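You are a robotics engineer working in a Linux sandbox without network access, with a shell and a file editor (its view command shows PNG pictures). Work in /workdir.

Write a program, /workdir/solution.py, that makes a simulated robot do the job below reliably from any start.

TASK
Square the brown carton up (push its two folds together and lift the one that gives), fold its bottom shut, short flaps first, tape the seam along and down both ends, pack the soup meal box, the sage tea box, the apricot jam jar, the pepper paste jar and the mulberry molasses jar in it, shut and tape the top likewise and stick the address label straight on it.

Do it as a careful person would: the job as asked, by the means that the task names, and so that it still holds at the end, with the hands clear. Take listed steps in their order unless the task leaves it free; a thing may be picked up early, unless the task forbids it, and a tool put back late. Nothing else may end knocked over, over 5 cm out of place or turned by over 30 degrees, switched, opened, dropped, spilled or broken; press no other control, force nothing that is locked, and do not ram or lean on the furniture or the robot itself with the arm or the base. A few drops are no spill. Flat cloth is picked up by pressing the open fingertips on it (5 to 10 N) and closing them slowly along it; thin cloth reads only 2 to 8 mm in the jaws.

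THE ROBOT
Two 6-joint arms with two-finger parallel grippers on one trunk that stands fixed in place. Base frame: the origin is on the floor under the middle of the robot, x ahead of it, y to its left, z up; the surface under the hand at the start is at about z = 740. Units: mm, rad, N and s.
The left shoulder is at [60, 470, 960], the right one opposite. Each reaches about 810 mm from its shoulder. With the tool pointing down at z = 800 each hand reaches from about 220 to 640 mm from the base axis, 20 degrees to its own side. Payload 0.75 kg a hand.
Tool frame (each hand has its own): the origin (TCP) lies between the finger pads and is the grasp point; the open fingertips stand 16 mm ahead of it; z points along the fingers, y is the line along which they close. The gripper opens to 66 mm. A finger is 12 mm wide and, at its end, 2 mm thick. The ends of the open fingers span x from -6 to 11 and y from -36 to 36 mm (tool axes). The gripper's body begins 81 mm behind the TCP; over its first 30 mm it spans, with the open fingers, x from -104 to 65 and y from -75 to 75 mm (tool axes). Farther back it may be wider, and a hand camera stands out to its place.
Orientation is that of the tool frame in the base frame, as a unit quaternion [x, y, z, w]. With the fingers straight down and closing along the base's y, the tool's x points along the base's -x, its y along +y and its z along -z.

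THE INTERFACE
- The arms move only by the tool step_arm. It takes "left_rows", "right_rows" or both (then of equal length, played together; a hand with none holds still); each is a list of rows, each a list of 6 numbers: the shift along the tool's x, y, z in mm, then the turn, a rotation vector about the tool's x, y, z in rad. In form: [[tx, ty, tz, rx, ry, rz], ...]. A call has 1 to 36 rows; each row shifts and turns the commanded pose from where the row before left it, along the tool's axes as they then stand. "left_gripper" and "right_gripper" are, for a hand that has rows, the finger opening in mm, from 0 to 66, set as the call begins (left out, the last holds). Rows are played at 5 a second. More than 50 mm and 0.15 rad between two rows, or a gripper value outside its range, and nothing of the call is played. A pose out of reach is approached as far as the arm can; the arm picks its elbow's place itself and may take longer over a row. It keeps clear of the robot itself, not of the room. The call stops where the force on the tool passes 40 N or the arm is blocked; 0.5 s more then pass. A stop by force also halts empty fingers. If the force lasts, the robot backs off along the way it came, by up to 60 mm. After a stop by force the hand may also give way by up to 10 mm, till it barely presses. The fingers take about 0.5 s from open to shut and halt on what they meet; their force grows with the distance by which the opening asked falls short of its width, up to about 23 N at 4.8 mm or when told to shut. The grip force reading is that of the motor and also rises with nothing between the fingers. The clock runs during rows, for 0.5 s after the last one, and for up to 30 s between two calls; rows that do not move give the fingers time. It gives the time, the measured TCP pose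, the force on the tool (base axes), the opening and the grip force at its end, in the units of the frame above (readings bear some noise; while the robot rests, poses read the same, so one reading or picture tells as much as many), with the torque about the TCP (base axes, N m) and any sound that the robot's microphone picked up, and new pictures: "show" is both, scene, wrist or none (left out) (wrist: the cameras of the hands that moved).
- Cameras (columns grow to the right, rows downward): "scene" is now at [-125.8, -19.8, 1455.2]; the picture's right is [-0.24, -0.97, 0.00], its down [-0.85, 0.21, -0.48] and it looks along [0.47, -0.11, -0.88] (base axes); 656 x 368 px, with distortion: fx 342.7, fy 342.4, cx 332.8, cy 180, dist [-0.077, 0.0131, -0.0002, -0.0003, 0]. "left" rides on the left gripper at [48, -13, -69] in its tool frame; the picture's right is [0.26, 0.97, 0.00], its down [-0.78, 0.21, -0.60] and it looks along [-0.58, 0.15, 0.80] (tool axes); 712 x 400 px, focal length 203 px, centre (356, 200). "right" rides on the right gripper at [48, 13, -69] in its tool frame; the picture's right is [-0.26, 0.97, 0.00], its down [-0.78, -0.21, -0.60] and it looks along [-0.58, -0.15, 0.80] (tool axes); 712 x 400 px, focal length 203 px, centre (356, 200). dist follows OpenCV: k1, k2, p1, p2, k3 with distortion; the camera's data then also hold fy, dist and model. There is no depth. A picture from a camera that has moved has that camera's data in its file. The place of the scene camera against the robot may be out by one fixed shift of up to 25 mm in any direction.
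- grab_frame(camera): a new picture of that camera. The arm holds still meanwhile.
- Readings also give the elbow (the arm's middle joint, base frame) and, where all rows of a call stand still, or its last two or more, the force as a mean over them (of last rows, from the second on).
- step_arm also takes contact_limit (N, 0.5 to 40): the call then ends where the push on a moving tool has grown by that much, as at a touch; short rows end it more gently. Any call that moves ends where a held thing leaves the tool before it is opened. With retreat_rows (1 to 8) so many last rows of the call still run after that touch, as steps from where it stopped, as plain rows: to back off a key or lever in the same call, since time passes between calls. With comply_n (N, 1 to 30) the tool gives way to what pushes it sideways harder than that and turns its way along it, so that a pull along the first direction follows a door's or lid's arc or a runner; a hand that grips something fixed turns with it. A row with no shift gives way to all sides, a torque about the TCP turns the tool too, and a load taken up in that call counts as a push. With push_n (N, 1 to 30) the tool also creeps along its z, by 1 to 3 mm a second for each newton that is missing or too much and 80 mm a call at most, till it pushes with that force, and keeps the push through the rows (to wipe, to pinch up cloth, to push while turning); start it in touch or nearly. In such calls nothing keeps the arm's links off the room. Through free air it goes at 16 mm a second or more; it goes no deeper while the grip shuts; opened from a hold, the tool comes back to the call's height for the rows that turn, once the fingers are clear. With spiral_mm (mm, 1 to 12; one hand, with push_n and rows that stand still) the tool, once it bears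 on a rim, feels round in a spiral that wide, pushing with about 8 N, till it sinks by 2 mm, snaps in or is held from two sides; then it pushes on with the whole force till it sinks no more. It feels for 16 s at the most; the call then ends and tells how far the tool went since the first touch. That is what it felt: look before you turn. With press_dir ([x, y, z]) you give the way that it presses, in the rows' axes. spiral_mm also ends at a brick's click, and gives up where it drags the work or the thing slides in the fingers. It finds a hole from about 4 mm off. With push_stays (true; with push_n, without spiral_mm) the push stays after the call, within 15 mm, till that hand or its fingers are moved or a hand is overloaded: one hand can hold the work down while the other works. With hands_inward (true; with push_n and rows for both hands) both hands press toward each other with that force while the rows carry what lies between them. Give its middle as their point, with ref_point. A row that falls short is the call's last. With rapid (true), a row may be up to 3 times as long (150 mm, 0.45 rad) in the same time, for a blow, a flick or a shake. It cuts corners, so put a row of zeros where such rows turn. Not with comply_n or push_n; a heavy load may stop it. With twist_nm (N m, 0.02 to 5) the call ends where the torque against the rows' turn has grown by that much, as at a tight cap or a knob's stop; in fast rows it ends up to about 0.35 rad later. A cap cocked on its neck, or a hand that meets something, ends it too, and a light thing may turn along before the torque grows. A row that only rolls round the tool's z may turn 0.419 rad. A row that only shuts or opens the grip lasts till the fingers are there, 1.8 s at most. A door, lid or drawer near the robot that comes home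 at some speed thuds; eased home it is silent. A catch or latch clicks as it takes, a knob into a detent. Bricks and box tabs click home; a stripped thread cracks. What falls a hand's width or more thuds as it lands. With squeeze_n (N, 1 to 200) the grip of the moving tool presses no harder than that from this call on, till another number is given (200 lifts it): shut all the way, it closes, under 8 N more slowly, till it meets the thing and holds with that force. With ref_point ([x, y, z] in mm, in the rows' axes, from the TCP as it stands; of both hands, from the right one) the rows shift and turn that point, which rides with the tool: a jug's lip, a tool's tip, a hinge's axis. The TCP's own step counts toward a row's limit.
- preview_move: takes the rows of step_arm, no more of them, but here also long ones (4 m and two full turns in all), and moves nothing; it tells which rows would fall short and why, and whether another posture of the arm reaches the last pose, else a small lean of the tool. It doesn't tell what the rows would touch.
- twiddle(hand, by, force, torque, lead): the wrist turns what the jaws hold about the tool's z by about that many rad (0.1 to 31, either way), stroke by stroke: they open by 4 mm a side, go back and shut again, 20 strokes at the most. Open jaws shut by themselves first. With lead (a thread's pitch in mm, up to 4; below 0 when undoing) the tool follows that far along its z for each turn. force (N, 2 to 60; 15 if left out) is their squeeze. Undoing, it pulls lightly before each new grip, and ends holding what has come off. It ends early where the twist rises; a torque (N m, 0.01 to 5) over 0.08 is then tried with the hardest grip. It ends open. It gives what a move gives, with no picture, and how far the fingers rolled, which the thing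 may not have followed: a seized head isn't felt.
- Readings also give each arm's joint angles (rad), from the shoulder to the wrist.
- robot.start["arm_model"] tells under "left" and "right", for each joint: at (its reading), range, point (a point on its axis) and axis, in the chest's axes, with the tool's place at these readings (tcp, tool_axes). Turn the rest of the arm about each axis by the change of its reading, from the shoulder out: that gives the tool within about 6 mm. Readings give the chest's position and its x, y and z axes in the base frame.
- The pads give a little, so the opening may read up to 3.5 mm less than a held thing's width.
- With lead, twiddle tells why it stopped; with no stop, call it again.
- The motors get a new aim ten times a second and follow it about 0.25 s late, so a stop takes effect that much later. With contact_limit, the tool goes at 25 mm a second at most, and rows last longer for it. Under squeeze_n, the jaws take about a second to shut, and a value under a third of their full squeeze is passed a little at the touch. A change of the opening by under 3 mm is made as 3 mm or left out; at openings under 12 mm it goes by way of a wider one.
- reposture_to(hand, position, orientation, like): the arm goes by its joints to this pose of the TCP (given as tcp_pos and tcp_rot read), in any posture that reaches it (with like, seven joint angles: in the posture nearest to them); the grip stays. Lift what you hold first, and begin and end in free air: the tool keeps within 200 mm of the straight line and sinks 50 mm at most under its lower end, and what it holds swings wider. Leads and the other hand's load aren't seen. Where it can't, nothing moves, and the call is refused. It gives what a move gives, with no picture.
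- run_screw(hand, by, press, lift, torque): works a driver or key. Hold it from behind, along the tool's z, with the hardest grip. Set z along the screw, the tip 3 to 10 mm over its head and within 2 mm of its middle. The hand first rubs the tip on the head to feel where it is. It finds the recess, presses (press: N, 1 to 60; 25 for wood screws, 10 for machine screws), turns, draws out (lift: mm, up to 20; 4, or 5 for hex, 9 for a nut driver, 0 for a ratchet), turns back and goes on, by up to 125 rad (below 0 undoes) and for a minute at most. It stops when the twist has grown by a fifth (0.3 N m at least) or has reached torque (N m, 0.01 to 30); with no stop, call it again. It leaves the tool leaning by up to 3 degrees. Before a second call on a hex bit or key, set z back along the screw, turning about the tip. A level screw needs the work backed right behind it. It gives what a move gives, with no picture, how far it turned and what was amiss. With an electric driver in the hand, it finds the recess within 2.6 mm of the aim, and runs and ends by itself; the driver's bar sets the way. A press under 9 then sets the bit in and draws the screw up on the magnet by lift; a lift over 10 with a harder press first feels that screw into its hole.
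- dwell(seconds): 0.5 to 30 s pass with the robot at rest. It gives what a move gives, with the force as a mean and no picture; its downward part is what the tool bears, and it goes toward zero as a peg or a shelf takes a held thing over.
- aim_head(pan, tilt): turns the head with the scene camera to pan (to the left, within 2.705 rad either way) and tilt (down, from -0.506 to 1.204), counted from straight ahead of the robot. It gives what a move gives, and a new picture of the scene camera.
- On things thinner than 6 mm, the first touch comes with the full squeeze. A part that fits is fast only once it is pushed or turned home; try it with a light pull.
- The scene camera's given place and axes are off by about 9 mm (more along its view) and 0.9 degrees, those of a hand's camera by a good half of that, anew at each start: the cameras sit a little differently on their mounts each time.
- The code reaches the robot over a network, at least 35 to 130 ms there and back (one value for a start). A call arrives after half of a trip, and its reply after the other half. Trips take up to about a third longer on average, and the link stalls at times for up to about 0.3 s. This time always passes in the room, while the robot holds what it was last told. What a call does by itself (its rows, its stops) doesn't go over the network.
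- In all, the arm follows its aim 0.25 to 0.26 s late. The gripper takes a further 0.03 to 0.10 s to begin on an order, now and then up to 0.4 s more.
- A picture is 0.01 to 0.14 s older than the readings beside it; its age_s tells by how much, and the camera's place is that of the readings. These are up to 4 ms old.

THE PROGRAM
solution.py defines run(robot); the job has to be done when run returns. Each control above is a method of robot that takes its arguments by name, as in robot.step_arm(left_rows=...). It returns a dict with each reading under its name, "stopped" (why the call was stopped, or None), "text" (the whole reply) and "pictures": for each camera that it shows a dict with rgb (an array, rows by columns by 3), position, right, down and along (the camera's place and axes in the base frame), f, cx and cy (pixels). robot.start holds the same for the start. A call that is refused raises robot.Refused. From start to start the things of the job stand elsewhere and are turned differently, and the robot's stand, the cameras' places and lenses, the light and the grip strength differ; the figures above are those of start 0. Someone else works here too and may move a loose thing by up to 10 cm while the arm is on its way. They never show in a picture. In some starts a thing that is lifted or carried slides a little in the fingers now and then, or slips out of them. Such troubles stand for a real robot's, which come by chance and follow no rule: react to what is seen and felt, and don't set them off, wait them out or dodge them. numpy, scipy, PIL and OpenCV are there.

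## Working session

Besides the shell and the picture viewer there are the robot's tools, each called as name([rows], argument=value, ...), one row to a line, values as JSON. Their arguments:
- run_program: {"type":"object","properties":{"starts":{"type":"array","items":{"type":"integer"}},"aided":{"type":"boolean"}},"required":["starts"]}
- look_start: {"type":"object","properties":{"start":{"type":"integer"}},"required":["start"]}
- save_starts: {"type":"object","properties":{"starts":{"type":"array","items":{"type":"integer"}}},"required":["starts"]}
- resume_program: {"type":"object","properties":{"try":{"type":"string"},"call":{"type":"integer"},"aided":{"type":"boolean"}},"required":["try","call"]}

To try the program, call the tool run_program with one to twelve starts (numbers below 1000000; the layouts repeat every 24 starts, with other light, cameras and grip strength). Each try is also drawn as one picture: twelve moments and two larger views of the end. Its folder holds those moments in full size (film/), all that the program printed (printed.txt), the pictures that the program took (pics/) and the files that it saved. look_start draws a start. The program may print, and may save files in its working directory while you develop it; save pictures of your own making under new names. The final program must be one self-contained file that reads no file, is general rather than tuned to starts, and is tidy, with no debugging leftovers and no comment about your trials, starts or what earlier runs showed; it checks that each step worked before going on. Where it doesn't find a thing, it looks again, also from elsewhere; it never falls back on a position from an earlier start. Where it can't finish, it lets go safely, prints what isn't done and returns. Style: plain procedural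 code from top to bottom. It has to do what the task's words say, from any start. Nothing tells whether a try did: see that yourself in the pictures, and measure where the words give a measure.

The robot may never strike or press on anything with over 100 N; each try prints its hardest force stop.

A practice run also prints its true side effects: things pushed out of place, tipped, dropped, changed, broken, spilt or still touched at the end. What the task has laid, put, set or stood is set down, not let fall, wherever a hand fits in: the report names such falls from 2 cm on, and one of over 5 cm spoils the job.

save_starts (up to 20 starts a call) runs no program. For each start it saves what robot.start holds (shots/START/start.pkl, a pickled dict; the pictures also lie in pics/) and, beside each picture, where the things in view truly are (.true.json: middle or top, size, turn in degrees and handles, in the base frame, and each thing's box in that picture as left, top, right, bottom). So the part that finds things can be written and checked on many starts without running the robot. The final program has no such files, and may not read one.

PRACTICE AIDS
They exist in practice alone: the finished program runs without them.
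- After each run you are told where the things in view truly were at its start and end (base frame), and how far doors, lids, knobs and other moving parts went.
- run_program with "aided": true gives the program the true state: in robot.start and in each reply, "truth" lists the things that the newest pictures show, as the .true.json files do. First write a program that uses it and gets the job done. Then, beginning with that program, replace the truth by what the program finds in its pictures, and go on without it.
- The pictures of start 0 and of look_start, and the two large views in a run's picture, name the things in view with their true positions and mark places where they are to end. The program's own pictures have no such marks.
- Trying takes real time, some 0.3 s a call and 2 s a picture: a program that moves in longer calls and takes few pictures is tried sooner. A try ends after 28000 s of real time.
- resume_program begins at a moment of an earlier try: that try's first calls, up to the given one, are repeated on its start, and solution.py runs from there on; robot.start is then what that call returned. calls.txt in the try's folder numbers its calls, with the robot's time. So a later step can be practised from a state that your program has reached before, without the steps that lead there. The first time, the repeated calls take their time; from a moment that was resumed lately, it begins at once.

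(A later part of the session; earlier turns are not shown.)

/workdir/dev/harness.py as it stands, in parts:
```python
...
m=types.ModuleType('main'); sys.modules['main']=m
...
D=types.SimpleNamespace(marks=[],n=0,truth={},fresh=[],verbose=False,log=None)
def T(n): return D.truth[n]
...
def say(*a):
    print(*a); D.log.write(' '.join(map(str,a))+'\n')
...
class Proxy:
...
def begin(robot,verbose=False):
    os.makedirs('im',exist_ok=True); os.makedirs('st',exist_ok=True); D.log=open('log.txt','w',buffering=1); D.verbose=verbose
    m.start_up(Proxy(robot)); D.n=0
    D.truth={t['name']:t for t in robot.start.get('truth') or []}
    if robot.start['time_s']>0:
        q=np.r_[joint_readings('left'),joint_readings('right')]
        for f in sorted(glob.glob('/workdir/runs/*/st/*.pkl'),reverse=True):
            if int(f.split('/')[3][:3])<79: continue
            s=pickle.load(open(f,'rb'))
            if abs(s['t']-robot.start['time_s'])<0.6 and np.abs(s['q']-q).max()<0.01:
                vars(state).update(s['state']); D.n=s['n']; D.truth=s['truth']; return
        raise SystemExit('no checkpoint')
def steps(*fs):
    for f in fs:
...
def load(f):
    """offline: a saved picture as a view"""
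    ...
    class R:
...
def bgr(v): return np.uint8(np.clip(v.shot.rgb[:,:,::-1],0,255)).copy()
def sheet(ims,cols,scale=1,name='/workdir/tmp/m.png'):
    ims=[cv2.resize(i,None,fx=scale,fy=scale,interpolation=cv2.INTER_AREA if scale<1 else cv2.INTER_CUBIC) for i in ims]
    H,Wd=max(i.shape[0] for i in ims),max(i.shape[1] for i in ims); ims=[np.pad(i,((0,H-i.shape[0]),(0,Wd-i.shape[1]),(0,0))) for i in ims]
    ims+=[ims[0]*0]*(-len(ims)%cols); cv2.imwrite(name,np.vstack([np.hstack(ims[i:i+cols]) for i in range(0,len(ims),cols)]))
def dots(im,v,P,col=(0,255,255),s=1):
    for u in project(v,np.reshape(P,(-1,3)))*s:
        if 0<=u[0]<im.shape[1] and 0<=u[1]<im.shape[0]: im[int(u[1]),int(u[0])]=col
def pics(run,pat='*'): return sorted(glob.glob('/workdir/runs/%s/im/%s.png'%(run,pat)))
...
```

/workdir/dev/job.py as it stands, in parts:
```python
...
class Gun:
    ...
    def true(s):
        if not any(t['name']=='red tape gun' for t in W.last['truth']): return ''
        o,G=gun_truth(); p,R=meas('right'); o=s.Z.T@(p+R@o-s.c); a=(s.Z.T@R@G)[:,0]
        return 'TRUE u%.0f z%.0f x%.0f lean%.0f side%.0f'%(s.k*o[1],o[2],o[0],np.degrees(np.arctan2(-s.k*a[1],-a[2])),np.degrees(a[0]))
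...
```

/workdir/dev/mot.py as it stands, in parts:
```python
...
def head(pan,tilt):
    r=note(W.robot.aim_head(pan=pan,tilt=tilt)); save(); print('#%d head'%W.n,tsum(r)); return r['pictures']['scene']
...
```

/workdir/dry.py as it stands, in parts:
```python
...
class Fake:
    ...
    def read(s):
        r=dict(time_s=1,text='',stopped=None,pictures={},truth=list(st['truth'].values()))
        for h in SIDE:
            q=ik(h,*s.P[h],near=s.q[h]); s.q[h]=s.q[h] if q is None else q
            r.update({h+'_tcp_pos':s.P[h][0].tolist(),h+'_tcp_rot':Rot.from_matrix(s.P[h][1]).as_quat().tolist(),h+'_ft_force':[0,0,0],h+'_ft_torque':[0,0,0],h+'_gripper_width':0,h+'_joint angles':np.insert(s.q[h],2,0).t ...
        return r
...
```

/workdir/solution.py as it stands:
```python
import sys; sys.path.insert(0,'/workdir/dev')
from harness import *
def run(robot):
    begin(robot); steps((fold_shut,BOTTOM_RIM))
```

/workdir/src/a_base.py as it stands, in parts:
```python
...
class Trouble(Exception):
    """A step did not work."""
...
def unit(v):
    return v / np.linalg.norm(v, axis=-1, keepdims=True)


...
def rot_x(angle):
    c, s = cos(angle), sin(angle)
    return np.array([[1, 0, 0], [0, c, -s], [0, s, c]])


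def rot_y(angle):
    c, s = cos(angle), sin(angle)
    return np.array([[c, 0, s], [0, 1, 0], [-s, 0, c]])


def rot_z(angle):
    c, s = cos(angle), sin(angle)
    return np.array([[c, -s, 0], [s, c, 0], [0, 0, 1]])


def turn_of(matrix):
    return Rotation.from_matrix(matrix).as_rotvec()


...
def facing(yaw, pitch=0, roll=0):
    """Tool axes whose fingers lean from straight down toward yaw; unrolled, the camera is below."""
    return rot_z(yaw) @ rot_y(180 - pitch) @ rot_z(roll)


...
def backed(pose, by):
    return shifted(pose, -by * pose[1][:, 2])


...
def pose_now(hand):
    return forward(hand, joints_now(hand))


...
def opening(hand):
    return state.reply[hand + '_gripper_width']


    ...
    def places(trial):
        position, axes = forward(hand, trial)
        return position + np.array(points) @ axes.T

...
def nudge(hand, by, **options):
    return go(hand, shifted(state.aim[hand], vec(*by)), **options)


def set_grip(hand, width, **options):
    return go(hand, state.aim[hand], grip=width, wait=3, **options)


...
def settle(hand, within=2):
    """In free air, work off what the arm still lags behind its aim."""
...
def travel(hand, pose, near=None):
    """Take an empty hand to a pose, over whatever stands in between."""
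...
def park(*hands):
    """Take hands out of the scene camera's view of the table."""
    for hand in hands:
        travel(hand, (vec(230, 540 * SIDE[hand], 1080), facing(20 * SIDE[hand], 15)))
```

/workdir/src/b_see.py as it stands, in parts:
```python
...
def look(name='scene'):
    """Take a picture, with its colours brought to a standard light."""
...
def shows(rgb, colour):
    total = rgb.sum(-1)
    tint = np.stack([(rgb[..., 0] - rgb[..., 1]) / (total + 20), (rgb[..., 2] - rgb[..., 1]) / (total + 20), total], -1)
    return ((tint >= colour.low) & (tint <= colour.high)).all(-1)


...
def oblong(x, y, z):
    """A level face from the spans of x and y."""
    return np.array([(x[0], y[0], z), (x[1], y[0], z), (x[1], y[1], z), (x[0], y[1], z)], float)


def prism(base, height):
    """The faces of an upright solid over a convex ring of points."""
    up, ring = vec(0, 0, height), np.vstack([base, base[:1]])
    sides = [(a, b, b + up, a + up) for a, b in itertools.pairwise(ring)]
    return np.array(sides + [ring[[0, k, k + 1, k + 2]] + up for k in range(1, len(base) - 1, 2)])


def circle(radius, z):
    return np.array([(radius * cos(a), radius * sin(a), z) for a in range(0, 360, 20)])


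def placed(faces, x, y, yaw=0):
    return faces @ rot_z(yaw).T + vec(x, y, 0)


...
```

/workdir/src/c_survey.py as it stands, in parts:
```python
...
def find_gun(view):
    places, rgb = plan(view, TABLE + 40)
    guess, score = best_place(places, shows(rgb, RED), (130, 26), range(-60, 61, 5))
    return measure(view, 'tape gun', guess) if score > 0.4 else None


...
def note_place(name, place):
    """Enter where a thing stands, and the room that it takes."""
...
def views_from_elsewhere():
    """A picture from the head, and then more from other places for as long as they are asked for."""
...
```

```bash
cd /workdir; ls runs/061*/ runs/060*/ runs/059*/; cat runs/058*/printed.txt runs/059*/printed.txt runs/060*/printed.txt | cut -c1-170; cat runs/057*/solution.py | tail -12; python3 -c "
import json,glob
f=sorted(glob.glob('shots/0/pics/*.true.json'))[-1]
for t in json.load(open(f)) if isinstance(json.load(open(f)),list) else json.load(open(f))['things']:
    if 'gun' in t['name'] or 'label' in t['name'] or t['name']=='brown carton': print(t)
"
```

```text
runs/059_start0/:
calls.txt
film
film.png
im
pics
printed.txt
solution.py
st

runs/060_start0/:
calls.txt
film
film.png
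im
pics
printed.txt
solution.py
st

runs/061_start0/:
calls.txt
film
film.png
im
pics
printed.txt
solution.py
st
resumed from /workdir/runs/054_start0/st/0058.pkl
#59  r [ 378 -378 1221] e[-2  2 -9] [-1  1  0] F[4 2 2] w22 
#60  r [ 396 -378 1174] e[-4  2 -6] [-1  1  0] F[ -5  -1 -10] w22 C[254, -144, 866] y-105 t90 backB=52 backwall=90 frontB=90 frontT=1 gun[410, -361, 1075] y-29 t89 leftB=
[ 62.4 -32.8 230.6] [[ 31.    0.1 -95.1]
 [ -0.2 100.    0. ]
 [ 95.1   0.2  31. ]]
#61 (-140, -33, 16) roller u-130 z-48 x-2 F [ -3. -11. -10.] T-0.11 TRUE u-132 z-48 x-6 lean14 side-0 w21.6 []  C[254, -144, 866] y-105 t90
#62 (-110, -30, 8) roller u-107 z-41 x-5 F [ -2.  -9. -10.] T0.62 TRUE u-124 z-41 x-9 lean11 side-1 w22.0 []  C[254, -144, 866] y-105 t90
#63 (-90, -30, 4) roller u-92 z-39 x-6 F [ -2.  -9. -12.] T1.02 TRUE u-123 z-41 x-10 lean11 side-1 w23.0 ['heard: rip']  C[254, -144, 866] y-105 t90
#64 (-78, -30, 2) roller u-84 z-38 x-5 F [ -2.  -8. -12.] T1.33 TRUE u-116 z-41 x-10 lean10 side-1 w23.0 []  C[253, -149, 866] y-106 t90
#65 (-68, -30, 2) roller u-75 z-47 x-6 F [ 2. 19.  2.] T1.06 TRUE u-108 z-50 x-10 lean9 side-1 w23.0 []  C[251, -157, 866] y-107 t90
#66 (-60, -30, 2) roller u-67 z-47 x-6 F [ 3. 18.  2.] T1.01 TRUE u-102 z-50 x-8 lean9 side0 w23.0 []  C[248, -164, 866] y-108 t90
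#67 (-60, -15, 3) roller u-63 z-35 x-7 F [-0.  6. -8.] T1.09 TRUE u-96 z-38 x-9 lean9 side-0 w23.0 []  C[247, -167, 866] y-108 t90
#68 (-60, 0, 3) roller u-63 z-9 x-7 F [ -4.  -8. -13.] T0.88 TRUE u-96 z-11 x-9 lean10 side0 w23.0 ['heard: rip']  C[247, -167, 866] y-108 t90
#69 (-60, 12, 3) roller u-62 z4 x-7 F [ -3.  -9. -12.] T0.67 TRUE u-95 z2 x-10 lean10 side-0 w23.0 []  C[247, -167, 866] y-108 t90
resumed from /workdir/runs/058_start0/st/0069.pkl
#70 snap scene C[247, -167, 866] y-108 t90 backB=52 backwall=92 frontB=90 frontT=1 gun[350, -44, 1064] y74 t89 leftB=89 leftT=-1 rightB=89
[ 320. -191.  917.] -18.0
#71 (-126, 72, 28, 20) roller u-120 z52 x16 F [1. 8. 2.] T-0.41 TRUE u-126 z51 x14 lean27 side-0 w21.6 []  C[247, -167, 866] y-108 t90
#72 (-100, 74, 28, 22) roller u-99 z60 x13 F [1. 8. 2.] T-0.07 TRUE u-104 z58 x12 lean27 side-0 w21.6 []  C[247, -167, 866] y-108 t90
#73 (-98, 55, 26, 20) roller u-97 z47 x15 F [1. 3. 0.] T0.19 TRUE u-104 z45 x5 lean26 side-2 w22.0 []  C[247, -167, 866] y-108 t90
#74 (-98, 35, 26, 14) roller u-96 z25 x11 F [2. 7. 3.] T0.14 TRUE u-104 z25 x-2 lean26 side-3 w22.0 []  C[247, -167, 866] y-108 t90
#75 (-98, 22, 26, 8) roller u-96 z17 x10 F [3. 6. 4.] T0.16 TRUE u-104 z16 x-3 lean27 side-2 w22.0 ['heard: rip']  C[247, -167, 866] y-108 t90
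#76 (-98, 14, 26, 6) roller u-97 z16 x10 F [2. 4. 7.] T0.13 TRUE u-104 z16 x-2 lean28 side-1 w22.0 []  C[247, -167, 866] y-108 t90
#77 (-70, 14, 28.0, 6) roller u-69 z11 x2 F [0. 4. 4.] T0.05 TRUE u-88 z16 x-2 lean32 side-0 w22.3 []  C[247, -167, 866] y-108 t90
#78 (-40, 14, 30.0, 6) roller u-38 z10 x4 F [1. 5. 2.] T0.24 TRUE u-59 z17 x1 lean34 side-0 w22.3 ['heard: rip']  C[247, -167, 866] y-108 t90
#79 (-10, 14, 32.0, 6) roller u-10 z11 x4 F [1. 5. 3.] T0.33 TRUE u-29 z17 x2 lean36 side-0 w22.3 []  C[247, -167, 866] y-108 t90
#80 (20, 14, 34.0, 6) roller u21 z14 x5 F [1. 4. 3.] T0.22 TRUE u12 z16 x5 lean36 side0 w22.0 ['heard: snap, rip']  C[247, -167, 866] y-108 t90
#81 (50, 14, 36.0, 6) roller u49 z14 x5 F [0. 3. 4.] T0.08 TRUE u41 z17 x6 lean38 side1 w22.0 ['heard: rip']  C[247, -167, 866] y-108 t90
#82 (80, 14, 38.0, 6) roller u82 z15 x6 F [2. 2. 3.] T0.10 TRUE u76 z16 x10 lean40 side1 w22.0 ['heard: rip']  C[247, -167, 866] y-108 t90
resumed from /workdir/runs/059_start0/st/0082.pkl
[ 320. -191.  917.] -18.0
#83 (100, 6, 42, 2) roller u99 z8 x2 F [2. 2. 3.] T0.24 TRUE u86 z16 x10 lean47 side2 w22.3 ['heard: rip']  C[247, -167, 866] y-108 t90
#84 (120, 8, 46, 2) roller u119 z8 x2 F [1. 1. 3.] T0.22 TRUE u107 z15 x10 lean50 side2 w22.3 ['heard: rip']  C[247, -167, 866] y-108 t90
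#85 (136, 6, 50, 2) roller u139 z2 x-0 F [ 2.  0. -1.] T-0.37 TRUE u162 z-19 x7 lean43 side2 w23.0 []  C[247, -167, 866] y-108 t90
#86 (132, -5, 52, 2) roller u135 z-8 x0 F [ 1.  1. -0.] T-0.35 TRUE u156 z-30 x8 lean45 side2 w23.0 []  C[247, -167, 866] y-108 t90
#87 (115, -8, 52, 2) roller u121 z-13 x-0 F [-0. -3. -2.] T-0.47 TRUE u144 z-35 x5 lean45 side1 w23.0 []  C[247, -167, 866] y-108 t90
#88 (100, -8, 52, 2) roller u110 z-17 x1 F [-1. -5. -2.] T-0.99 TRUE u134 z-39 x8 lean44 side2 w23.0 []  C[247, -167, 866] y-108 t90
#89 (90, -8, 52, 2) roller u105 z-21 x2 F [-1. -9. -2.] T-1.58 TRUE u129 z-43 x11 lean43 side3 w23.4 ['heard: rip']  C[248, -165, 866] y-107 t90
#90 (90, -20, 52, 2) roller u103 z-31 x3 F [-0. -7. -0.] T-1.38 TRUE u128 z-54 x10 lean43 side2 w23.4 []  C[249, -164, 866] y-107 t90
#91 (90, -32, 52, 2) roller u102 z-42 x4 F [-1. -6. -1.] T-1.35 TRUE u127 z-64 x11 lean43 side3 w23.4 []  C[249, -164, 866] y-107 t90
#92 (95, -32, 44, 2) roller u104 z-43 x-1 F [-1. -6. -4.] T-0.69 TRUE u128 z-60 x5 lean37 side1 w23.0 ['heard: snap']  C[250, -162, 866] y-107 t90
#93 (100, -32, 36, 2) roller u113 z-45 x0 F [-1. -7. -4.] T-0.63 TRUE u135 z-57 x7 lean29 side1 w23.0 []  C[250, -162, 866] y-107 t90
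#94 (105, -32, 28, 2) roller u121 z-44 x4 F [-2. -8. -3.] T-0.83 TRUE u143 z-52 x9 lean21 side2 w23.0 []  C[251, -162, 866] y-107 t90
#95 (110, -32, 20, 2) roller u127 z-40 x7 F [-1. -8. -2.] T-0.77 TRUE u150 z-44 x12 lean13 side3 w23.0 []  C[251, -162, 866] y-107 t90
import sys; sys.path.insert(0,'/workdir/dev')
from job import *
def run(robot):
    begin(robot); W.nogun=False
    g=Gun(True)
    g.go((-135,-28,-8))
    for u in (-115,-100,-90,-82,-76,-70,-64,-58,-52): g.go((u,-28,-8),show='scene')
    for z in (-18,-8,2,12): g.go((-55,z,-8),show='scene')
    snap('right')
{'name': 'brown carton', 'centre': [395.0, -225.0, 742.0], 'size': [220.0, 101.0, 4.0], 'yaw': -90.0, 'tilt': 0, 'foot_top_z': [740.0, 743.0]}
{'name': 'address label', 'centre': [520.0, -15.0, 815.0], 'size': [76.0, 114.0, 0.0], 'yaw': -90.0, 'tilt': 0, 'foot_top_z': [814.0, 816.0], 'box': [246, 63, 284, 101]}
{'name': 'label feeder', 'centre': [546.0, -15.0, 777.0], 'size': [120.0, 118.0, 75.0], 'yaw': -90.0, 'tilt': 0, 'foot_top_z': [740.0, 815.0], 'box': [238, 55, 293, 111]}
```

```bash
cd /workdir; ls runs/061*/im runs/060*/im | head -40; python3 - <<'E'
import cv2,glob,numpy as np
fs=sorted(glob.glob('/workdir/runs/061*/im/*.png'))
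ims=[cv2.imread(f) for f in fs]; print(fs,[i.shape for i in ims])
a=cv2.resize(ims[0][40:220,230:470],None,fx=3,fy=3,interpolation=cv2.INTER_CUBIC)
b=ims[-1]; b=cv2.resize(b,None,fx=540/400,fy=540/400)[:,150:800]
cv2.imwrite('tmp/m.png',np.hstack([a,b]))
E
```

```text
runs/060_start0/im:
000.true
000s.json
000s.png
083.true
083s.json
083s.png
084.true
084s.json
084s.png
085.true
085s.json
085s.png
086.true
086s.json
086s.png
087.true
087s.json
087s.png
088.true
088s.json
088s.png
089.true
089s.json
089s.png
090.true
090s.json
090s.png
091.true
091s.json
091s.png
092.true
092s.json
092s.png
093.true
093s.json
093s.png
094.true
094s.json
094s.png
['/workdir/runs/061_start0/im/000s.png', '/workdir/runs/061_start0/im/096s.png', '/workdir/runs/061_start0/im/099s.png', '/workdir/runs/061_start0/im/100l.png'] [(368, 656, 3), (368, 656, 3), (368, 656, 3), (400, 712, 3)]
```

View /workdir/tmp/m.png

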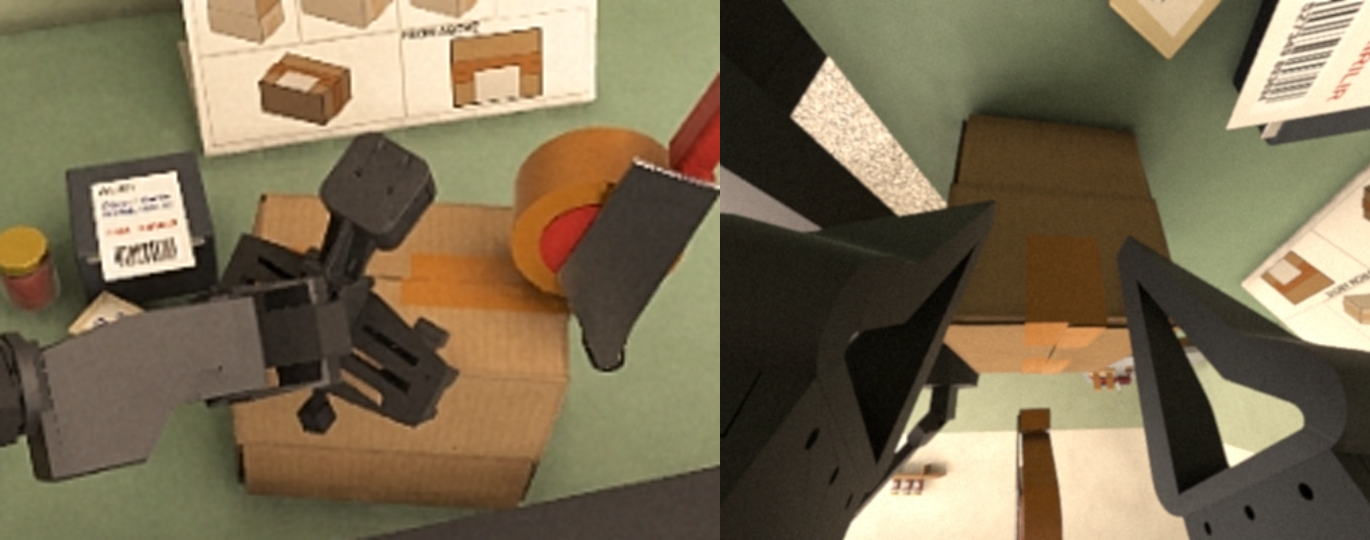

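```bash
cd /workdir; ls runs/058*/im | head -20; sed -n 95,115p dev/mot.py; python3 - <<'E'
import cv2,glob,numpy as np
a=cv2.imread('/workdir/runs/058_start0/im/060r.png'); b=cv2.imread('/workdir/runs/058_start0/im/060s.png'); c=cv2.imread('/workdir/runs/058_start0/im/061r.png'); d=cv2.imread('/workdir/runs/058_start0/im/061s.png')
f=lambda i:cv2.resize(i,(712,400))
cv2.imwrite('tmp/m.png',np.vstack([np.hstack([a,f(b)]),np.hstack([c,f(d)])]))
E
```

```text
000.true
000l.json
000l.png
000s.json
000s.png
059.true
059l.json
059l.png
059s.json
059s.png
060.true
060r.json
060r.png
060s.json
060s.png
061.true
061r.json
061r.png
061s.json
061s.png
    r=note(W.robot.dwell(seconds=s)); save(); return r
def repose(h,P,like=None):
    a={} if like is None else dict(like=[float(x) for x in np.insert(like,2,0)])
    r=note(W.robot.reposture_to(hand=h,position=[float(x) for x in P[0]],orientation=[float(x) for x in Rot.from_matrix(P[1]).as_quat()],**a))
    W.cmd[h]=(V(*P[0]),P[1]); save(); print('#%d repose'%W.n,h,meas(h)[0]-P[0],r['stopped'],joints(h).round(2).tolist()); return r
def campose(h,eye,target,up=(0,0,1)):
    """tool pose which puts the hand camera at eye, looking at target, picture upside down"""
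    s=-SIDE[h]
    along=unit(V(-0.58,-0.15*s,0.80)); right=unit(V(-0.26*s,0.97,0)); right=unit(right-along*right.dot(along)); C=np.column_stack([right,np.cross(along,right),along])
    a=unit(V(*target)-V(*eye)); d=unit(V(*up)-a*a.dot(up)); Wd=np.column_stack([np.cross(d,a),d,a])
    R=Wd@C.T
    return V(*eye)-R@V(48,13*s,-69),R
def tip(p,R,t=(0,0,16)): return (V(*p)-R@V(*t),R)
def gun_truth():
    """gun frame at the roller's centre, in the tool, from the truth"""
    t=W.truth['red tape gun']; p,R=meas('right')
    hc=R.T@(V(*t['handles'][0])-p); d=unit(R.T@(V(*t['centre'])-V(*t['handles'][0])))
    y=V(0,1,0); z=unit(np.cross(d,y)); n=np.cross(z,d); a=np.arctan2(17,90.7)
    x=d*np.cos(a)-n*np.sin(a); G=np.column_stack([x,np.cross(z,x),z])
    return hc+G@V(232,-33.5,0),G
def gunpose(roller,lean,yaw=0):
```

View /workdir/tmp/m.png

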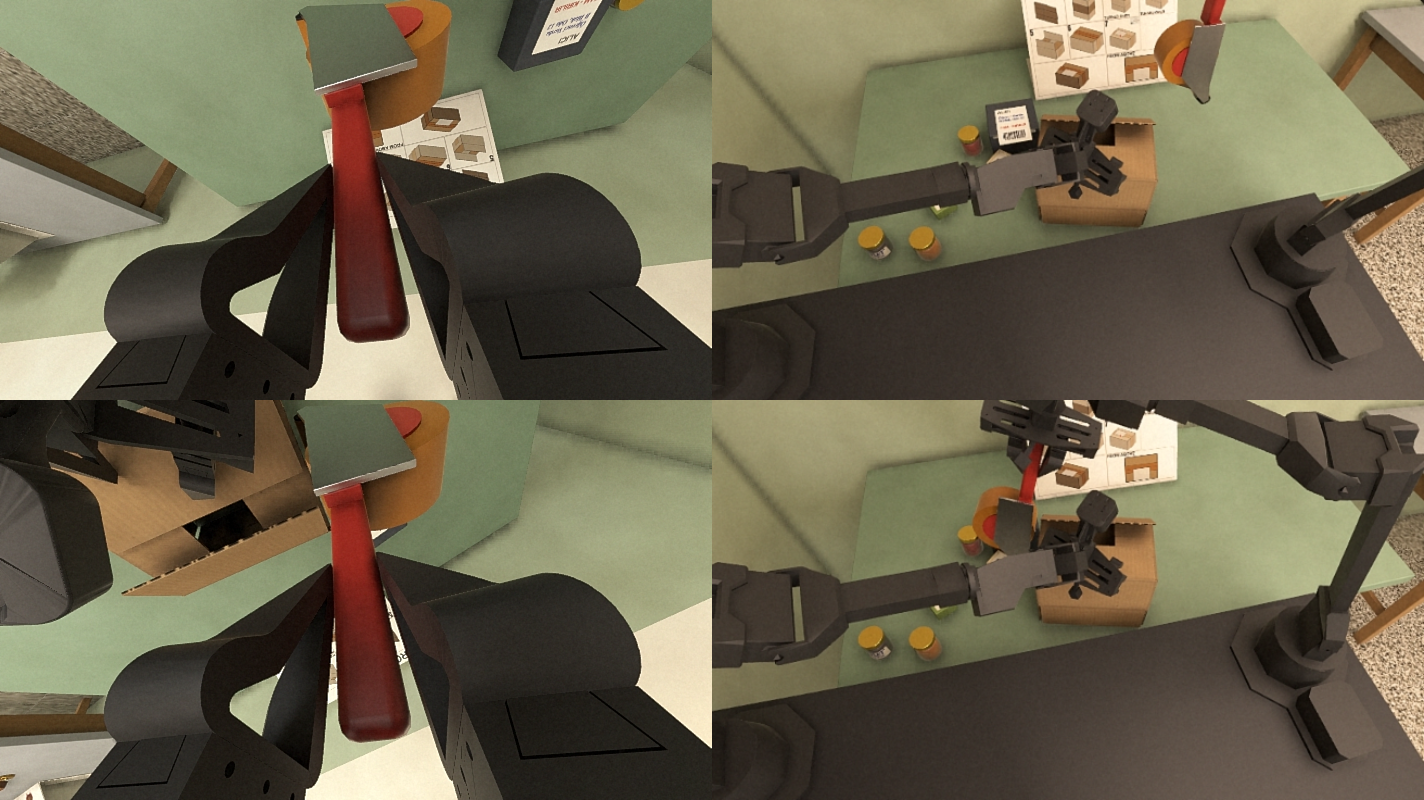

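```bash
cd /workdir; cat > src/g_tape.py <<'E'


# ---------------------------------------------------------------- taping

# The gun's frame lies in the middle of its handle: x points to its head, z along the roller's axle.
ROLLER = vec(232, -33.5, 0)
GUN_WEIGHT = 3.5


def gun_arc(place):
    """Poses that raise the lying gun's handle till the gun, turning between the fingers, hangs on its head."""
    return [(placed(vec(8 + 235 * (1 - cos(angle)), 0, TABLE + 28 + 235 * sin(angle)), *place),
             facing(place[2], 15 + 20 * angle / 90)) for angle in range(0, 96, 5)]


def take_gun():
    for _ in range(5):
        was = state.places['tape gun']
        travel('right', backed(gun_arc(was)[0], 130))
        set_grip('right', 66)
        place = find_gun(look('right'))
        if place is None:
            park('right')
            place = next((place for place in map(find_gun, views_from_elsewhere()) if place is not None), was)
        note_place('tape gun', place)
        if np.linalg.norm(place[:2] - was[:2]) > 20:
            continue
        arc = gun_arc(place)
        go('right', backed(arc[0], 40), step=20)
        settle('right')
        go('right', arc[0], step=8)
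        set_grip('right', 0)
        if 17 < opening('right') < 28:
            state.load['right'] = GUN_WEIGHT, (0, 0, 0)
            go('right', arc[1:], step=15)
            nudge('right', (0, 0, 150), step=20)
            del state.things['tape gun']
            return
        set_grip('right', 66)
        go('right', backed(arc[0], 130))
    raise Trouble('the tape gun cannot be picked up')
E
cat >> dev/harness.py <<'E'

def gun_truth():
    """gun frame at the handle's middle, in the tool, from the truth"""
    t=T('red tape gun'); p,R=pose_now('right')
    hc=R.T@(vec(*t['handles'][0])-p); d=unit(R.T@(vec(*t['centre'])-vec(*t['handles'][0])))
    y=vec(0,1,0); z=unit(np.cross(d,y)); n=np.cross(z,d); a=np.arctan2(17,90.7)
    x=d*np.cos(a)-n*np.sin(a); G=np.column_stack([x,np.cross(z,x),z])
    return hc,G
def gun_say():
    if not any(t['name']=='red tape gun' for t in D.fresh): return 'no gun'
    h,G=gun_truth(); return 'gun %s pitch %.1f give %.1f roller %s'%(h.round(1),np.degrees(np.arctan2(G[0,0],G[2,0])),np.degrees(np.arcsin(G[1,0])),(h+G@ROLLER).round())
E
cat > solution.py <<'E'
import sys; sys.path.insert(0,'/workdir/dev')
from harness import *
def probe():
    for p in [(vec(400,-400,1180),facing(0,20)),(vec(400,-400,1180),rot_x(30)@facing(0,20)),(vec(400,-400,1180),rot_x(48)@facing(0,20)),(vec(400,-400,1180),rot_x(-10)@facing(0,20)),(vec(400,-400,1180),facing(0,20))]:
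        go('right',p,turn=.05); look('right'); say(gun_say(),pose_now('right')[0]-p[0],np.degrees(turn_of(pose_now('right')[1]@p[1].T)))
def run(robot):
    begin(robot); steps(take_gun,probe)
E
```

```text
(no output)
```

resume_program(try="091_start0", call=248, aided=true)

```text
refused: call: 1 to 247 in that try
```

```bash
cd /workdir; tail -3 runs/091*/calls.txt; tail -4 runs/091*/log.txt; ls runs/091*/st; cat runs/091*/printed.txt | tail -3; python3 -c "
import pickle,glob
for f in glob.glob('runs/091*/st/*.pkl'): 
    s=pickle.load(open(f,'rb')); print(f,s['t'],s['n'])"; grep -n "REFUSED" runs/0[789]*/log.txt | head
```

```text
245 400.1 s reposture_to
246 402.3 s reposture_to
247 402.4 s grab_frame
#247 travel.swing r[ 229 -540 1081] F[1 0 3] w0
#248 views_from_elsewhere.look C[277, -177, 866] y-90 t90 bB44 fB45 rB87
      carton [ 363. -179.   -1.] skew 2 [52. 90. 54. 90.] cerr [ 8.5 -1.2 -1.3]
== fold_shut: call 248
0248.pkl
fold_shut 248
runs/091_start0/st/0248.pkl 402.3 248
runs/077_start7/log.txt:6:#5 REFUSED ['calibrate', 'travel', 'swing'] it found no way there; nothing moved
```

```bash
cd /workdir; python3 - <<'E'
s=open('dev/harness.py').read()
s=s.replace("""vars(state).update(s['state']); D.n=s['n']; D.truth=s['truth']; return""","""vars(state).update(s['state']); D.n=s['n']; D.truth=s['truth']
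                L=[l.split() for l in open(f.split('/st/')[0]+'/calls.txt') if l[0].isdigit()]
                D.n=int(min(L,key=lambda l:abs(float(l[1])-robot.start['time_s'])+0.001*abs(int(l[0])-s['n']))[0]); return""")
open('dev/harness.py','w').write(s)
E
head -3 runs/091*/calls.txt
```

```text
1 2.3 s reposture_to
2 4.5 s reposture_to
3 5.7 s aim_head
```

resume_program(try="091_start0", call=247, aided=true)

```text
start 0: the program ran to its end; ended at 446 s after 27 calls; force stops 0; side effects: pc gun is still touched; picture: runs/092_start0/film.png
truly, at the start (base frame, mm): brown carton middle [395.0, -225.0, 742.0], turned -90.0 degrees; soup meal box middle [424.0, 32.0, 754.0], turned -46.0 degrees; brown carton inside top [350.0, -225.0, 818.0], turned -90.0 degrees; sage tea box middle [385.0, 181.0, 753.0], turned 118.0 degrees; apricot jam jar middle [268.0, 204.0, 770.0], turned 156.0 degrees; pepper paste jar middle [531.0, 94.0, 770.0], turned 77.0 degrees; mulberry molasses jar middle [290.0, 120.0, 770.0], turned -90.0 degrees; address label middle [520.0, -15.0, 815.0], turned -90.0 degrees; brown carton left bottom flap middle [310.0, -190.0, 748.0], turned to 0.0 degrees (shut 90.0, open 0.0); brown carton left wall middle [395.0, -190.0, 748.0], turned to 2.0 degrees (shut 90.0, open 0.0); brown carton front bottom flap middle [306.0, -225.0, 742.0], turned to 0.0 degrees (shut 90.0, open 0.0); brown carton left top flap middle [480.0, -190.0, 748.0], turned to 0.0 degrees (shut 90.0, open 0.0); brown carton front top flap middle [484.0, -225.0, 742.0], turned to 0.0 degrees (shut 90.0, open 0.0); label feeder middle [546.0, -15.0, 777.0], turned -90.0 degrees; brown carton back bottom flap middle [306.0, -375.0,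 751.0], turned to 0.0 degrees (shut 90.0, open 0.0); brown carton back wall middle [395.0, -375.0, 751.0], turned to 178.0 degrees (shut 90.0, open 0.0)
truly, at the end (base frame, mm): brown carton middle [275.0, -177.0, 866.0], turned -90.0 degrees; soup meal box middle [440.0, 211.0, 754.0], turned 60.0 degrees; sage tea box middle [537.0, 342.0, 753.0], turned 90.0 degrees; apricot jam jar middle [396.0, 345.0, 770.0], turned 126.0 degrees; pepper paste jar middle [335.0, 252.0, 770.0], turned 122.0 degrees; mulberry molasses jar middle [277.0, 343.0, 770.0], turned -30.0 degrees; address label middle [520.0, -15.0, 815.0], turned -90.0 degrees; red tape gun middle [415.0, -383.0, 1093.0], turned -9.0 degrees; brown carton right bottom flap middle [353.0, -253.0, 915.0], turned to 88.1 degrees (shut 90.0, open 0.0); brown carton back bottom flap middle [402.0, -182.0, 944.0], turned to 44.9 degrees (shut 90.0, open 0.0); brown carton right wall middle [352.0, -292.0, 866.0], turned to 88.3 degrees (shut 90.0, open 0.0); brown carton front bottom flap middle [303.0, -177.0, 944.0], turned to 46.0 degrees (shut 90.0, open 0.0); brown carton back wall middle [429.0, -182.0, 866.0], turned to 91.7 degrees (shut 90.0, open 0.0); brown carton left bottom flap middle [351.0, -106.0, 914.0], turned to 88.1 degrees (shut 90.0, open 0.0)
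truly, parts that move: brown carton left bottom flap turns from 90 (shut) to 0 (open) degrees: 0 at the start, 0 to 105.5 on the way, 88.1 at the end; brown carton left wall turns from 90 (shut) to 0 (open) degrees: 2 at the start, 2 to 88.4 on the way, 88.3 at the end; brown carton front bottom flap turns from 90 (shut) to 0 (open) degrees: 0 at the start, 0 to 90.3 on the way, 46 at the end; brown carton left top flap turns from 90 (shut) to 0 (open) degrees: 0 at the start, 0 to 0 on the way, 0 at the end; brown carton front top flap turns from 90 (shut) to 0 (open) degrees: 0 at the start, -1.1 to 7.5 on the way, 1.5 at the end; brown carton back bottom flap turns from 90 (shut) to 0 (open) degrees: 0 at the start, -2.6 to 90.3 on the way, 44.9 at the end; brown carton back wall turns from 90 (shut) to 0 (open) degrees: 178 at the start, 91.6 to 178 on the way, 91.7 at the end; brown carton right bottom flap turns from 90 (shut) to 0 (open) degrees: -0 at the start, -0 to 104.4 on the way, 88.1 at the end
gun [-10.1   1.3  -0.6] pitch 15.0 give -0.7 roller [ 50. -35. 223.] [-5.3  1.7  3.1] [-0.2  0.2 -0.3]
gun [-10.6  -0.4  -0.2] pitch 15.2 give -0.3 roller [ 50. -35. 224.] [-2.8  0.2  1.9] [-0.1 -0.2  0. ]
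gun [-10.2  -0.1  -0.7] pitch 14.9 give -1.1 roller [ 49. -38. 223.] [-3.3  3.1  1.3] [-0.1 -0.   0.3]
gun [-10.    0.3  -0.9] pitch 15.1 give -0.6 roller [ 50. -36. 223.] [-1.   0.1  2.8] [ 0.  -0.6 -0.4]
gun [-10.    0.3   0.4] pitch 15.3 give -0.3 roller [ 51. -34. 224.] [-2.5 -0.3  2.9] [-0.  -0.2  0. ]
take_gun 259 | probe 274
```

```bash
cd /workdir; cat > tmp/g1.py <<'E'
import sys; sys.path.insert(0,'/workdir/dev')
from harness import *
ims=[]
for f in pics('092*','*r')[:2]:
    v=load(f); im=cv2.resize(bgr(v),None,fx=2,fy=2,interpolation=cv2.INTER_CUBIC)
    if len(ims):
        p,R=pose_now('right'); h,G=gun_truth()
        W=lambda P:p+(h+P@G.T)@R.T
        H=prism(oblong((-65,65),(-12.5,12.5),-15),30)
        def edges(F): return np.array([a+(b-a)*t for face in F for a,b in zip(face,np.roll(face,-1,0)) for t in np.linspace(0,1,60)])
        dots(im,v,W(edges(H)),(0,255,255),2)
        c=np.array([(125.7+55*cos(a),24.5+55*sin(a),z) for a in range(360) for z in(-24,24)]); dots(im,v,W(c),(255,255,0),2)
        c=np.array([(125.7+36*cos(a),24.5+36*sin(a),z) for a in range(360) for z in(-26,)]); dots(im,v,W(c),(255,0,255),2)
        im=im[:,450:1050]
    else: im=im[:,300:1100]
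    ims.append(im)
cv2.imwrite('/workdir/tmp/m.png',np.hstack(ims))
E
python3 tmp/g1.py
```

```text
(no output)
```

View /workdir/tmp/m.png

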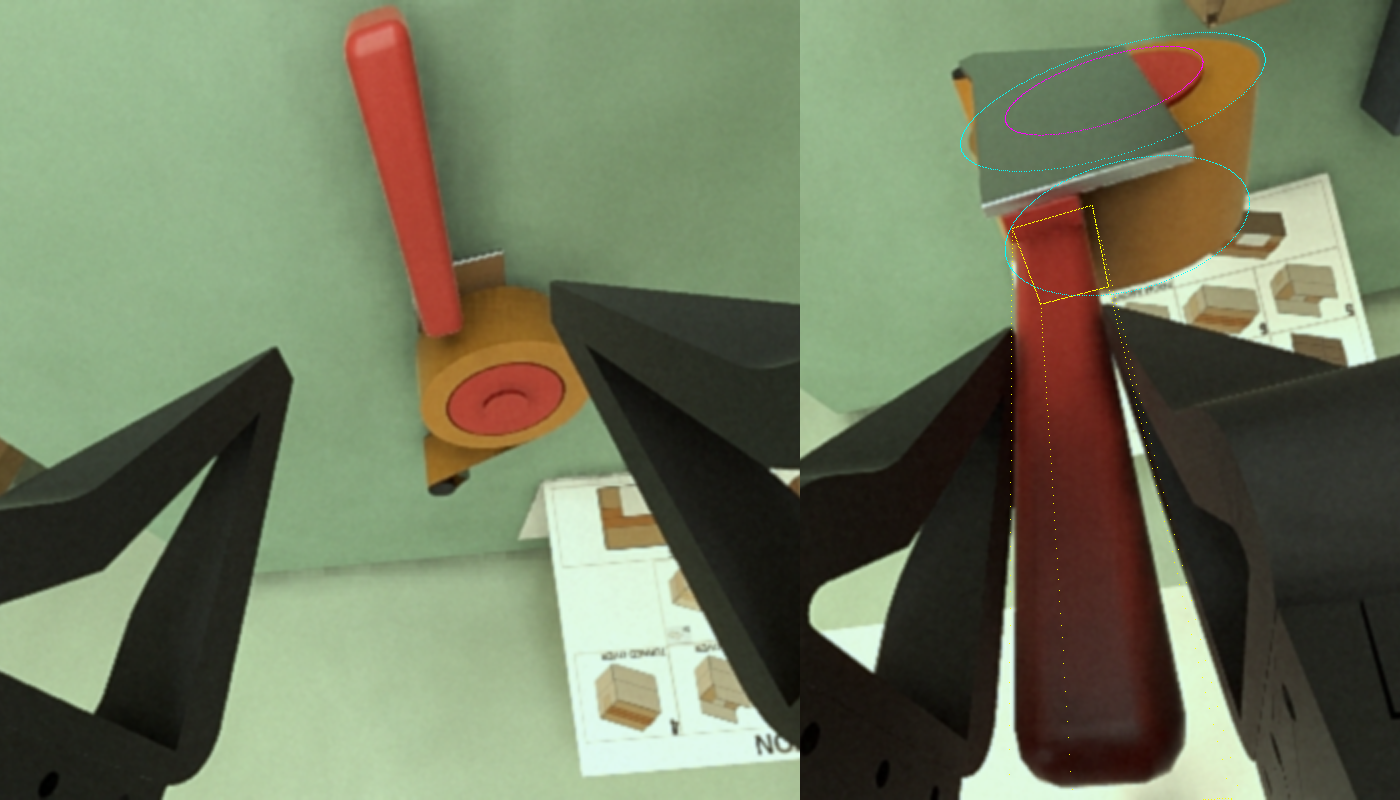

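```bash
cd /workdir; cat >> src/g_tape.py <<'E'


def measure_gun():
    """Note how the gun sits between the fingers: the middle of its handle and its axes, in the tool."""
    def seat(x, z, pitch, lean):
        return vec(x, 0, z), rot_y(pitch - 90) @ rot_z(lean)

    def model(figures):
        middle, axes = seat(*figures)
        return [(view, position + (middle + faces @ axes.T) @ tool.T, colour) for faces, colour in parts]

    parts = ((prism(circle(55, -24), 48) + vec(126, 24.5, 0), TAPE), (prism(circle(36, -26), 2) + vec(126, 24.5, 0), RED),
             (prism(oblong((-50, 60), (-10.5, 10.5), -14), 28), RED))
    view, (position, tool) = look('right'), pose_now('right')
    figures, share = max((fit(model, (-10, 0, pitch, 0), (2.5, 6, 6, 2), (14, 7, 4, 3)) for pitch in (10, 17, 24)),
                         key=lambda result: result[1])
    state.gun = seat(*figures)
    return figures, share
E
cat > tmp/g2.py <<'E'
import sys; sys.path.insert(0,'/workdir/dev')
from harness import *
ims=[]
for f in pics('092*','*r')[1:]:
    v=load(f); r=measure_gun(); print(r, (state.gun[0]+state.gun[1]@ROLLER).round(), gun_say())
    rgb=v.shot.rgb; im=bgr(v); im[shows(rgb,TAPE)]=(0,255,255); im[shows(rgb,RED)]=(255,0,255); im[shows(rgb,BLACK)]=(60,0,0); ims.append(im[:,250:520])
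sheet(ims,5)
E
python3 tmp/g2.py
```

```text
(array([-9.1, -0.4, 14.3, -0.4]), np.float64(0.42613636363636365)) [ 48. -35. 224.] gun [-10.1   1.3  -0.6] pitch 15.0 give -0.7 roller [ 50. -35. 223.]
(array([-9.3,  1.4, 14.4, -0. ]), np.float64(0.48044692737430167)) [ 48. -34. 226.] gun [-10.6  -0.4  -0.2] pitch 15.2 give -0.3 roller [ 50. -35. 224.]
(array([-9.2,  0.9, 14.3, -0.9]), np.float64(0.42473118279569894)) [ 48. -37. 225.] gun [-10.2  -0.1  -0.7] pitch 14.9 give -1.1 roller [ 49. -38. 223.]
(array([-8.1,  0.7, 14.3, -0.8]), np.float64(0.40782122905027934)) [ 49. -37. 225.] gun [-10.    0.3  -0.9] pitch 15.1 give -0.6 roller [ 50. -36. 223.]
(array([-8.7,  0.5, 14.5, -0.7]), np.float64(0.4126984126984127)) [ 49. -36. 225.] gun [-10.    0.3   0.4] pitch 15.3 give -0.3 roller [ 51. -34. 224.]
```

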